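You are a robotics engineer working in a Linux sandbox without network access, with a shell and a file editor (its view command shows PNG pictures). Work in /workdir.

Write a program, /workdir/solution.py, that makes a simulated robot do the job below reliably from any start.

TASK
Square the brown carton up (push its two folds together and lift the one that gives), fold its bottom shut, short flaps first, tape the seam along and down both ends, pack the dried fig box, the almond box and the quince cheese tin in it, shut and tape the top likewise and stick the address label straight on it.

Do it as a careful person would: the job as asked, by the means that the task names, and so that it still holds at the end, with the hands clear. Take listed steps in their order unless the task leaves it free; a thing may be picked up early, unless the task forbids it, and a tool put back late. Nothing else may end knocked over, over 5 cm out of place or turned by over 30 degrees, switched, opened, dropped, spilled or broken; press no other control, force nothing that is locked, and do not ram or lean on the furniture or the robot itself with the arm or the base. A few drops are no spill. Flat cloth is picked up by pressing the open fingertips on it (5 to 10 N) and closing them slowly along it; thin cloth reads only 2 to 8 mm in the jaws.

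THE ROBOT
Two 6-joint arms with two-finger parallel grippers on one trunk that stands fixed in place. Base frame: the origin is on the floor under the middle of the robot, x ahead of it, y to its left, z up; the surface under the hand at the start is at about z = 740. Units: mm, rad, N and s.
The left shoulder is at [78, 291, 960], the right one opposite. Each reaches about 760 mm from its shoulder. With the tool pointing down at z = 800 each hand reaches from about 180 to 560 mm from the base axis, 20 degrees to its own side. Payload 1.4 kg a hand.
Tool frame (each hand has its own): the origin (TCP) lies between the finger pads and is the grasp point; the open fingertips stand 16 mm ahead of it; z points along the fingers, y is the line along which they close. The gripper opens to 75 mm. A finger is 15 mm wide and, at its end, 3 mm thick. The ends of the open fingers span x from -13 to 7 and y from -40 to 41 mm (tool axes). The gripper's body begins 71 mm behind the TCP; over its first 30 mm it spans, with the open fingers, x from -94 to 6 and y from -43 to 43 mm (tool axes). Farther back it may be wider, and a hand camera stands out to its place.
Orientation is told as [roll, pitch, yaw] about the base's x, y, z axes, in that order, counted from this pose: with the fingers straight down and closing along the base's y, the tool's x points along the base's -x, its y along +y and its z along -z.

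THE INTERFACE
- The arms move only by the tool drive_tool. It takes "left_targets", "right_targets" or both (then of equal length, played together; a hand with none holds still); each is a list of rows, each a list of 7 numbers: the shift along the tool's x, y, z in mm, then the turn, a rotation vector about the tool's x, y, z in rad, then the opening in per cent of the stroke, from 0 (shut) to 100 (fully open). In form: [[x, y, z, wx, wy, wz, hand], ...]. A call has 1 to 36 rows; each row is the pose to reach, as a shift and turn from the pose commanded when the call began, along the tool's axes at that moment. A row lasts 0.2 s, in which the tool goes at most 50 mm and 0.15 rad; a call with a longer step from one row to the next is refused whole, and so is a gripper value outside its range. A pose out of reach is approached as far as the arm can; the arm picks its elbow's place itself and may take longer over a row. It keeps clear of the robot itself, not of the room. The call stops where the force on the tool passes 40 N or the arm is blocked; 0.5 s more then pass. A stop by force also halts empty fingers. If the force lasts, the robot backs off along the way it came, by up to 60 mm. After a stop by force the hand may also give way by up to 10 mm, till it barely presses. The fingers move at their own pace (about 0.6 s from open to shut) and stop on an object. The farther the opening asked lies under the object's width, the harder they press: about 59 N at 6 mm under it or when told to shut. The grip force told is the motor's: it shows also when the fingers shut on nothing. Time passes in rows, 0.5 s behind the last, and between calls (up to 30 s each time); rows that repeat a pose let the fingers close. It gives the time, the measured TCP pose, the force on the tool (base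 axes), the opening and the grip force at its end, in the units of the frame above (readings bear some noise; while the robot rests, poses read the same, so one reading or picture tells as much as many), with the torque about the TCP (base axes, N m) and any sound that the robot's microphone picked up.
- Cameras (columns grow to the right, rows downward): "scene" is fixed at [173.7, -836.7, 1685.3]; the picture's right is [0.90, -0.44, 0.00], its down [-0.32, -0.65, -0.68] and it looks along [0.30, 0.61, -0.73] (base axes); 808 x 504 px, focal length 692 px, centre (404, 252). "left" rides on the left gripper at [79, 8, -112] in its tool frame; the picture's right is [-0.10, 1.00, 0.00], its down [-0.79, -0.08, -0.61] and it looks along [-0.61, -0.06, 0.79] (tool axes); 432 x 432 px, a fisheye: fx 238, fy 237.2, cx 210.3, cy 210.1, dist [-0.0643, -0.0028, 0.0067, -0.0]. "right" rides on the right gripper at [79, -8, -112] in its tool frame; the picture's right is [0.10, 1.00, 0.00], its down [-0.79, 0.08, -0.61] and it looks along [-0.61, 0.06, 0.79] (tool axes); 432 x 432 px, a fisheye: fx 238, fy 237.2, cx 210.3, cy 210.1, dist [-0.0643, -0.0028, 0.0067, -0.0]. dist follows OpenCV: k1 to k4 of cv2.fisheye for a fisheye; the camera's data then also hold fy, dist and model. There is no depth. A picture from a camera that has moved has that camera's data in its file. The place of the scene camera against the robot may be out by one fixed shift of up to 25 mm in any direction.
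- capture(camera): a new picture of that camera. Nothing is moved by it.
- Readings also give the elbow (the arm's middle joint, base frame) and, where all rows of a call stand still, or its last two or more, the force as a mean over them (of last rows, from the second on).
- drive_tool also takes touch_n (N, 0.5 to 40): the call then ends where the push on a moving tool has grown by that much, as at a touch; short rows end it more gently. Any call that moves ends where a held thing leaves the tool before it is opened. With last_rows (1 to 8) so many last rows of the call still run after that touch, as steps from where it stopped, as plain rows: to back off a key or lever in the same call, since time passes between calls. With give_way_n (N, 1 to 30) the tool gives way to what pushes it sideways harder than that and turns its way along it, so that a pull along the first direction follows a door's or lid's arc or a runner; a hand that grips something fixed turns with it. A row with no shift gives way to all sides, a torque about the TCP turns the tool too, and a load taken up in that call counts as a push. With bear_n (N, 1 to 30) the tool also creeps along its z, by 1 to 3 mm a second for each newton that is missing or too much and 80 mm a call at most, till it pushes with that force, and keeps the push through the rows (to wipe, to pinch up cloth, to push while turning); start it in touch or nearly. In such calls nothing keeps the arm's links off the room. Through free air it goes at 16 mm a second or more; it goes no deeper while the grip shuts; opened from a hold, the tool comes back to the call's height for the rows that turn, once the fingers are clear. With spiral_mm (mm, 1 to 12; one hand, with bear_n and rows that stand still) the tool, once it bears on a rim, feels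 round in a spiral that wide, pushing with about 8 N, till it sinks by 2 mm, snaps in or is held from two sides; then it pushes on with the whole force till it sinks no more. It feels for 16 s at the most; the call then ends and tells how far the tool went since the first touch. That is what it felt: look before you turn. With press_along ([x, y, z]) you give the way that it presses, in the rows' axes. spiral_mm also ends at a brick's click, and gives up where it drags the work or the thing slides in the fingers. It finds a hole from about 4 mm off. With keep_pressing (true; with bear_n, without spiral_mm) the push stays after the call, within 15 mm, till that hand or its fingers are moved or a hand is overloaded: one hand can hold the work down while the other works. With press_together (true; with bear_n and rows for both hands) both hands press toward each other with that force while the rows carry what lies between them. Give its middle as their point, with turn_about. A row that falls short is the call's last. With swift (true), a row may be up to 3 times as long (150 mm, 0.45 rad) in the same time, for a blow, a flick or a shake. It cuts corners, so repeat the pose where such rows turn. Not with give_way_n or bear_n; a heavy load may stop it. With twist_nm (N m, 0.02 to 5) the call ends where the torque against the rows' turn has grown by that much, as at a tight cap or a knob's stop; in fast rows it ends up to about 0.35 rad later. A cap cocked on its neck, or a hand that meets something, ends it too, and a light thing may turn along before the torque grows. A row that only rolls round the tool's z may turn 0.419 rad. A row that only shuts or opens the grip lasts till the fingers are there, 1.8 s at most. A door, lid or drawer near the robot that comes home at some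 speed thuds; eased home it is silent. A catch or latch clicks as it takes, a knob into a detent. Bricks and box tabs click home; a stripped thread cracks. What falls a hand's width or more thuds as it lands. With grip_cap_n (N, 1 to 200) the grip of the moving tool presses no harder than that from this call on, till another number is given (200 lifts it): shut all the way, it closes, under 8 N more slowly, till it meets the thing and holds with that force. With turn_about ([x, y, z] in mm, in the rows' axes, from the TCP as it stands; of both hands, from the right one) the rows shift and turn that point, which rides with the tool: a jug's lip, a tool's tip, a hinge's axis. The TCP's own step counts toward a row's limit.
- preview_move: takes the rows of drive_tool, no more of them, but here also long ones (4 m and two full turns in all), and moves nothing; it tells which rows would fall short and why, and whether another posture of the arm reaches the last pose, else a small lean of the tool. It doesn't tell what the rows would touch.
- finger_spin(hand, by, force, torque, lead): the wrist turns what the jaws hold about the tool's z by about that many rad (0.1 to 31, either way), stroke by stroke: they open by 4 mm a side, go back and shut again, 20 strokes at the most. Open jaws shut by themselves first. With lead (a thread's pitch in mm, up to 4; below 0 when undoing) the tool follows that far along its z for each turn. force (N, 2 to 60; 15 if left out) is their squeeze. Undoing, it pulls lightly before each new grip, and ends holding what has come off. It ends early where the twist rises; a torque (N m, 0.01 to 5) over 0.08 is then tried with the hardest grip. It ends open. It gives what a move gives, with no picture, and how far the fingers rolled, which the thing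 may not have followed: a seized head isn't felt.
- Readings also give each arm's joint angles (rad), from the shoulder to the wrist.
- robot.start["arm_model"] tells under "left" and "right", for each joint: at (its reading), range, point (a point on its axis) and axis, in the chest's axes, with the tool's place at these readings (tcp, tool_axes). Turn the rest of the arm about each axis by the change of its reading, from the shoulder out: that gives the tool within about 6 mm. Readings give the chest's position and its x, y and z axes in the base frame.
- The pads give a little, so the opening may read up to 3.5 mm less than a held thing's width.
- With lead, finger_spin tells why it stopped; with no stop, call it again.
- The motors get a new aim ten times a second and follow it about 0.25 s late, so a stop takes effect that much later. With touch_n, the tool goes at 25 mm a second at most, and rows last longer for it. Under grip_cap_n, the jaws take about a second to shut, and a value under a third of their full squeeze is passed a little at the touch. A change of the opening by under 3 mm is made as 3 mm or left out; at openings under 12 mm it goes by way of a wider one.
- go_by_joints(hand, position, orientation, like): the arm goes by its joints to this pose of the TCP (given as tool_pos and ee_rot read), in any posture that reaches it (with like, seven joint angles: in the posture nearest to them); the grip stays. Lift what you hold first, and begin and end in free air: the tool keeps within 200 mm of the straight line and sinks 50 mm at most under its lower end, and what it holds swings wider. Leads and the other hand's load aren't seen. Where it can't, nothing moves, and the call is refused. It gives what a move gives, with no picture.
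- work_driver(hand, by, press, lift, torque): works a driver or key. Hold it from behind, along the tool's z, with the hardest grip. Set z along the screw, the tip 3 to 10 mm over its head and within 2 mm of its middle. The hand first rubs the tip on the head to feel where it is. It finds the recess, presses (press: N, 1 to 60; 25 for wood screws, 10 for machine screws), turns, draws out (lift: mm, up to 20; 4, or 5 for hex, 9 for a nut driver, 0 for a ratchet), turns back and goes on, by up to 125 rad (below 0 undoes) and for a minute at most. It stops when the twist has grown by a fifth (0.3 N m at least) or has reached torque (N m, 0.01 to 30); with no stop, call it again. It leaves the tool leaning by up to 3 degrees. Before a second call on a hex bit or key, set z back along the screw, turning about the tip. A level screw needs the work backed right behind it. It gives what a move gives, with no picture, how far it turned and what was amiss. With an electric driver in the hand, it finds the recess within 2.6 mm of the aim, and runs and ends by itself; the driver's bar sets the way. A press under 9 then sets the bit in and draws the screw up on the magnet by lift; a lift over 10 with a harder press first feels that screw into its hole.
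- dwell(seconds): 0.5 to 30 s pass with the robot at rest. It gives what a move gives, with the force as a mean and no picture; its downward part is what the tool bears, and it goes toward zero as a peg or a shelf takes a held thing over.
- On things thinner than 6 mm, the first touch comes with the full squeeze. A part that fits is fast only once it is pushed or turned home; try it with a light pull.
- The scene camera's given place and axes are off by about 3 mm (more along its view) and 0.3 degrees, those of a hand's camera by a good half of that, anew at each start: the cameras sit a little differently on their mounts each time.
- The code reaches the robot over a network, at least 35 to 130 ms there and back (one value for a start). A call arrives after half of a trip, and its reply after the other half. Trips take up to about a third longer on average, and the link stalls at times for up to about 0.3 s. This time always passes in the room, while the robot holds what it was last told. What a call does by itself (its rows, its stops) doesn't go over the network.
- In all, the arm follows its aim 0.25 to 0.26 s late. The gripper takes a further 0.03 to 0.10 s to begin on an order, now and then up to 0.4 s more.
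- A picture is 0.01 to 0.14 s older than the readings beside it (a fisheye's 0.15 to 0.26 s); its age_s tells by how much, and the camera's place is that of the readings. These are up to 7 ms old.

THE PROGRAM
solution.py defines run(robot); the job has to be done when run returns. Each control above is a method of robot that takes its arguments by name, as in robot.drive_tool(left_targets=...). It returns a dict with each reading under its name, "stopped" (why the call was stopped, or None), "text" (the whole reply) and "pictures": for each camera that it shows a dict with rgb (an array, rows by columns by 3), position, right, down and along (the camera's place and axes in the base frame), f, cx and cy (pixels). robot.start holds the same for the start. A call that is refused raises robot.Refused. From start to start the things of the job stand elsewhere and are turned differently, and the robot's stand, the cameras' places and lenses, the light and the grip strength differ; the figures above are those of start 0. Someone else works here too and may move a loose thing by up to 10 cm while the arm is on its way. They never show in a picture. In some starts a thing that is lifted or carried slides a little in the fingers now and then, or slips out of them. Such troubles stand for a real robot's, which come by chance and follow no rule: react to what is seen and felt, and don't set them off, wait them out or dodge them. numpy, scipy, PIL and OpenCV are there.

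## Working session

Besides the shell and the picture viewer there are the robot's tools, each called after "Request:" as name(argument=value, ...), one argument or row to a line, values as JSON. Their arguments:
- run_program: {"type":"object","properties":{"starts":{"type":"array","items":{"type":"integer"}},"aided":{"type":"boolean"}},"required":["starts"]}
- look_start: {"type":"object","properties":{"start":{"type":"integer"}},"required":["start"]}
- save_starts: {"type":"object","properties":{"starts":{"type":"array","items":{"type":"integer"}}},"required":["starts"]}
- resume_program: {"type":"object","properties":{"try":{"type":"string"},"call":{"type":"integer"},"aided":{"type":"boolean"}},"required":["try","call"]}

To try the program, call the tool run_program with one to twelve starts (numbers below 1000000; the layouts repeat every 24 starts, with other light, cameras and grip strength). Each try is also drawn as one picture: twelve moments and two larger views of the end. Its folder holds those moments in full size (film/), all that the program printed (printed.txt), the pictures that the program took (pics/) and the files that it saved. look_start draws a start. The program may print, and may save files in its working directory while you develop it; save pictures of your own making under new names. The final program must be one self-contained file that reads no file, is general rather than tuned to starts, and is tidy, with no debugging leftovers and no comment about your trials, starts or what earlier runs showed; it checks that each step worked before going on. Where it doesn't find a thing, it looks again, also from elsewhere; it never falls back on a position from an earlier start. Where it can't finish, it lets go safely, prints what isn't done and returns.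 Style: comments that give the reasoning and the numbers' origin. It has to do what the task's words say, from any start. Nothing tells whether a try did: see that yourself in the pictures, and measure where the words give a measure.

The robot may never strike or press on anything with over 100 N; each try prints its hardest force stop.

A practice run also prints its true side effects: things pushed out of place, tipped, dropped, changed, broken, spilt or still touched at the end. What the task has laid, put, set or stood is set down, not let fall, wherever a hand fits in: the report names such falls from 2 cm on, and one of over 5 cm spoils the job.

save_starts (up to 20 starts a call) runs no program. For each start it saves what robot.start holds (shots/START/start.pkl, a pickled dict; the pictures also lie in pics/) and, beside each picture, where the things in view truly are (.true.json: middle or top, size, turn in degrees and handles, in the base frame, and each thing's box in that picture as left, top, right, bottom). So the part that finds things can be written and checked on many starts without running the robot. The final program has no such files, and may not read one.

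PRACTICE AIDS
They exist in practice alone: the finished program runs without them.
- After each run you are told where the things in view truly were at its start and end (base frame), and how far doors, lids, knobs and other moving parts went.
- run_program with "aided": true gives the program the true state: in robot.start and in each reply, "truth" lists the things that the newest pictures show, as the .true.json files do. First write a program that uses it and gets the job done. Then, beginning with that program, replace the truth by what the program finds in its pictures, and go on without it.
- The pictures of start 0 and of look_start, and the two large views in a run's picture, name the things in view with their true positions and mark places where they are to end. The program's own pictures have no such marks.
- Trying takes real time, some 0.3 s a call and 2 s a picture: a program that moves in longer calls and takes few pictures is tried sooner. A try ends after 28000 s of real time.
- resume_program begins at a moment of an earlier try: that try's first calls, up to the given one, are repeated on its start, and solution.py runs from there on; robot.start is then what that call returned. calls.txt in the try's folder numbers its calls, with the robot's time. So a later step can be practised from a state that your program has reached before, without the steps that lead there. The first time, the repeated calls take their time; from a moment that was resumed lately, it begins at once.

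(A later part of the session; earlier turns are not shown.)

View /workdir/v/s.png

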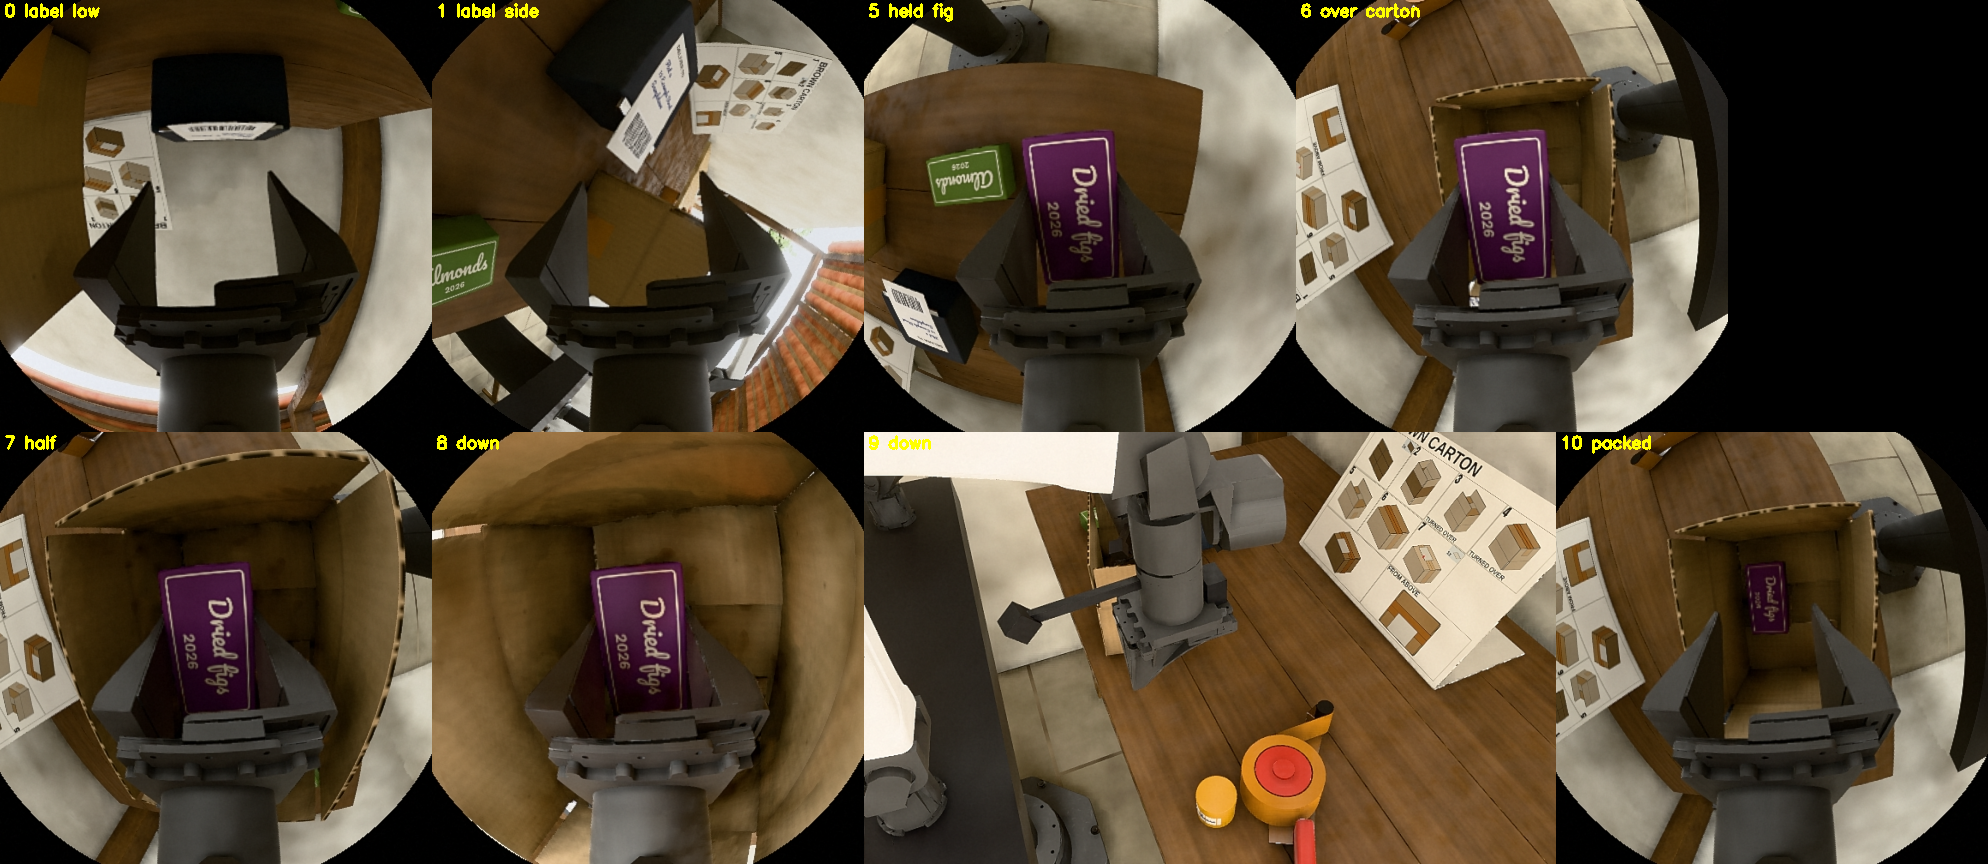

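```bash
cd /workdir && ls && wc -l src/*.py dev/*.py
```

```text
dev
old
pics
runs
shots
solution.py
src
start0
v
   220 src/a_math.py
   351 src/b_rig.py
    77 src/c_model.py
   185 src/h_flaps.py
   144 src/i_tape.py
    69 src/j_turn.py
    75 src/k_pack.py
   165 dev/base.py
     1 dev/cal6.py
    59 dev/calfit.py
     3 dev/common.py
   159 dev/dev.py
     3 dev/dry.py
    18 dev/e1.py
    24 dev/e2.py
    27 dev/e3.py
    20 dev/e4.py
    14 dev/e5.py
    19 dev/e6.py
    11 dev/e7.py
    10 dev/e8.py
     3 dev/env.py
    41 dev/errfit.py
    35 dev/fake.py
    29 dev/lay.py
    23 dev/ov.py
    90 dev/rig2.py
    27 dev/search_tape.py
    17 dev/sheet.py
    17 dev/t1.py
     7 dev/t2.py
   240 dev/x0.py
     7 dev/x1.py
     5 dev/x2.py
    20 dev/x3.py
    16 dev/x4.py
    14 dev/x5.py
    15 dev/x6.py
     9 dev/x7.py
    26 dev/x8.py
    11 dev/y1.py
    13 dev/y2.py
    22 dev/y3.py
    11 dev/y4.py
    29 dev/y5.py
    16 dev/y6.py
     3 dev/y7.py
    16 dev/y8.py
  2416 total
```

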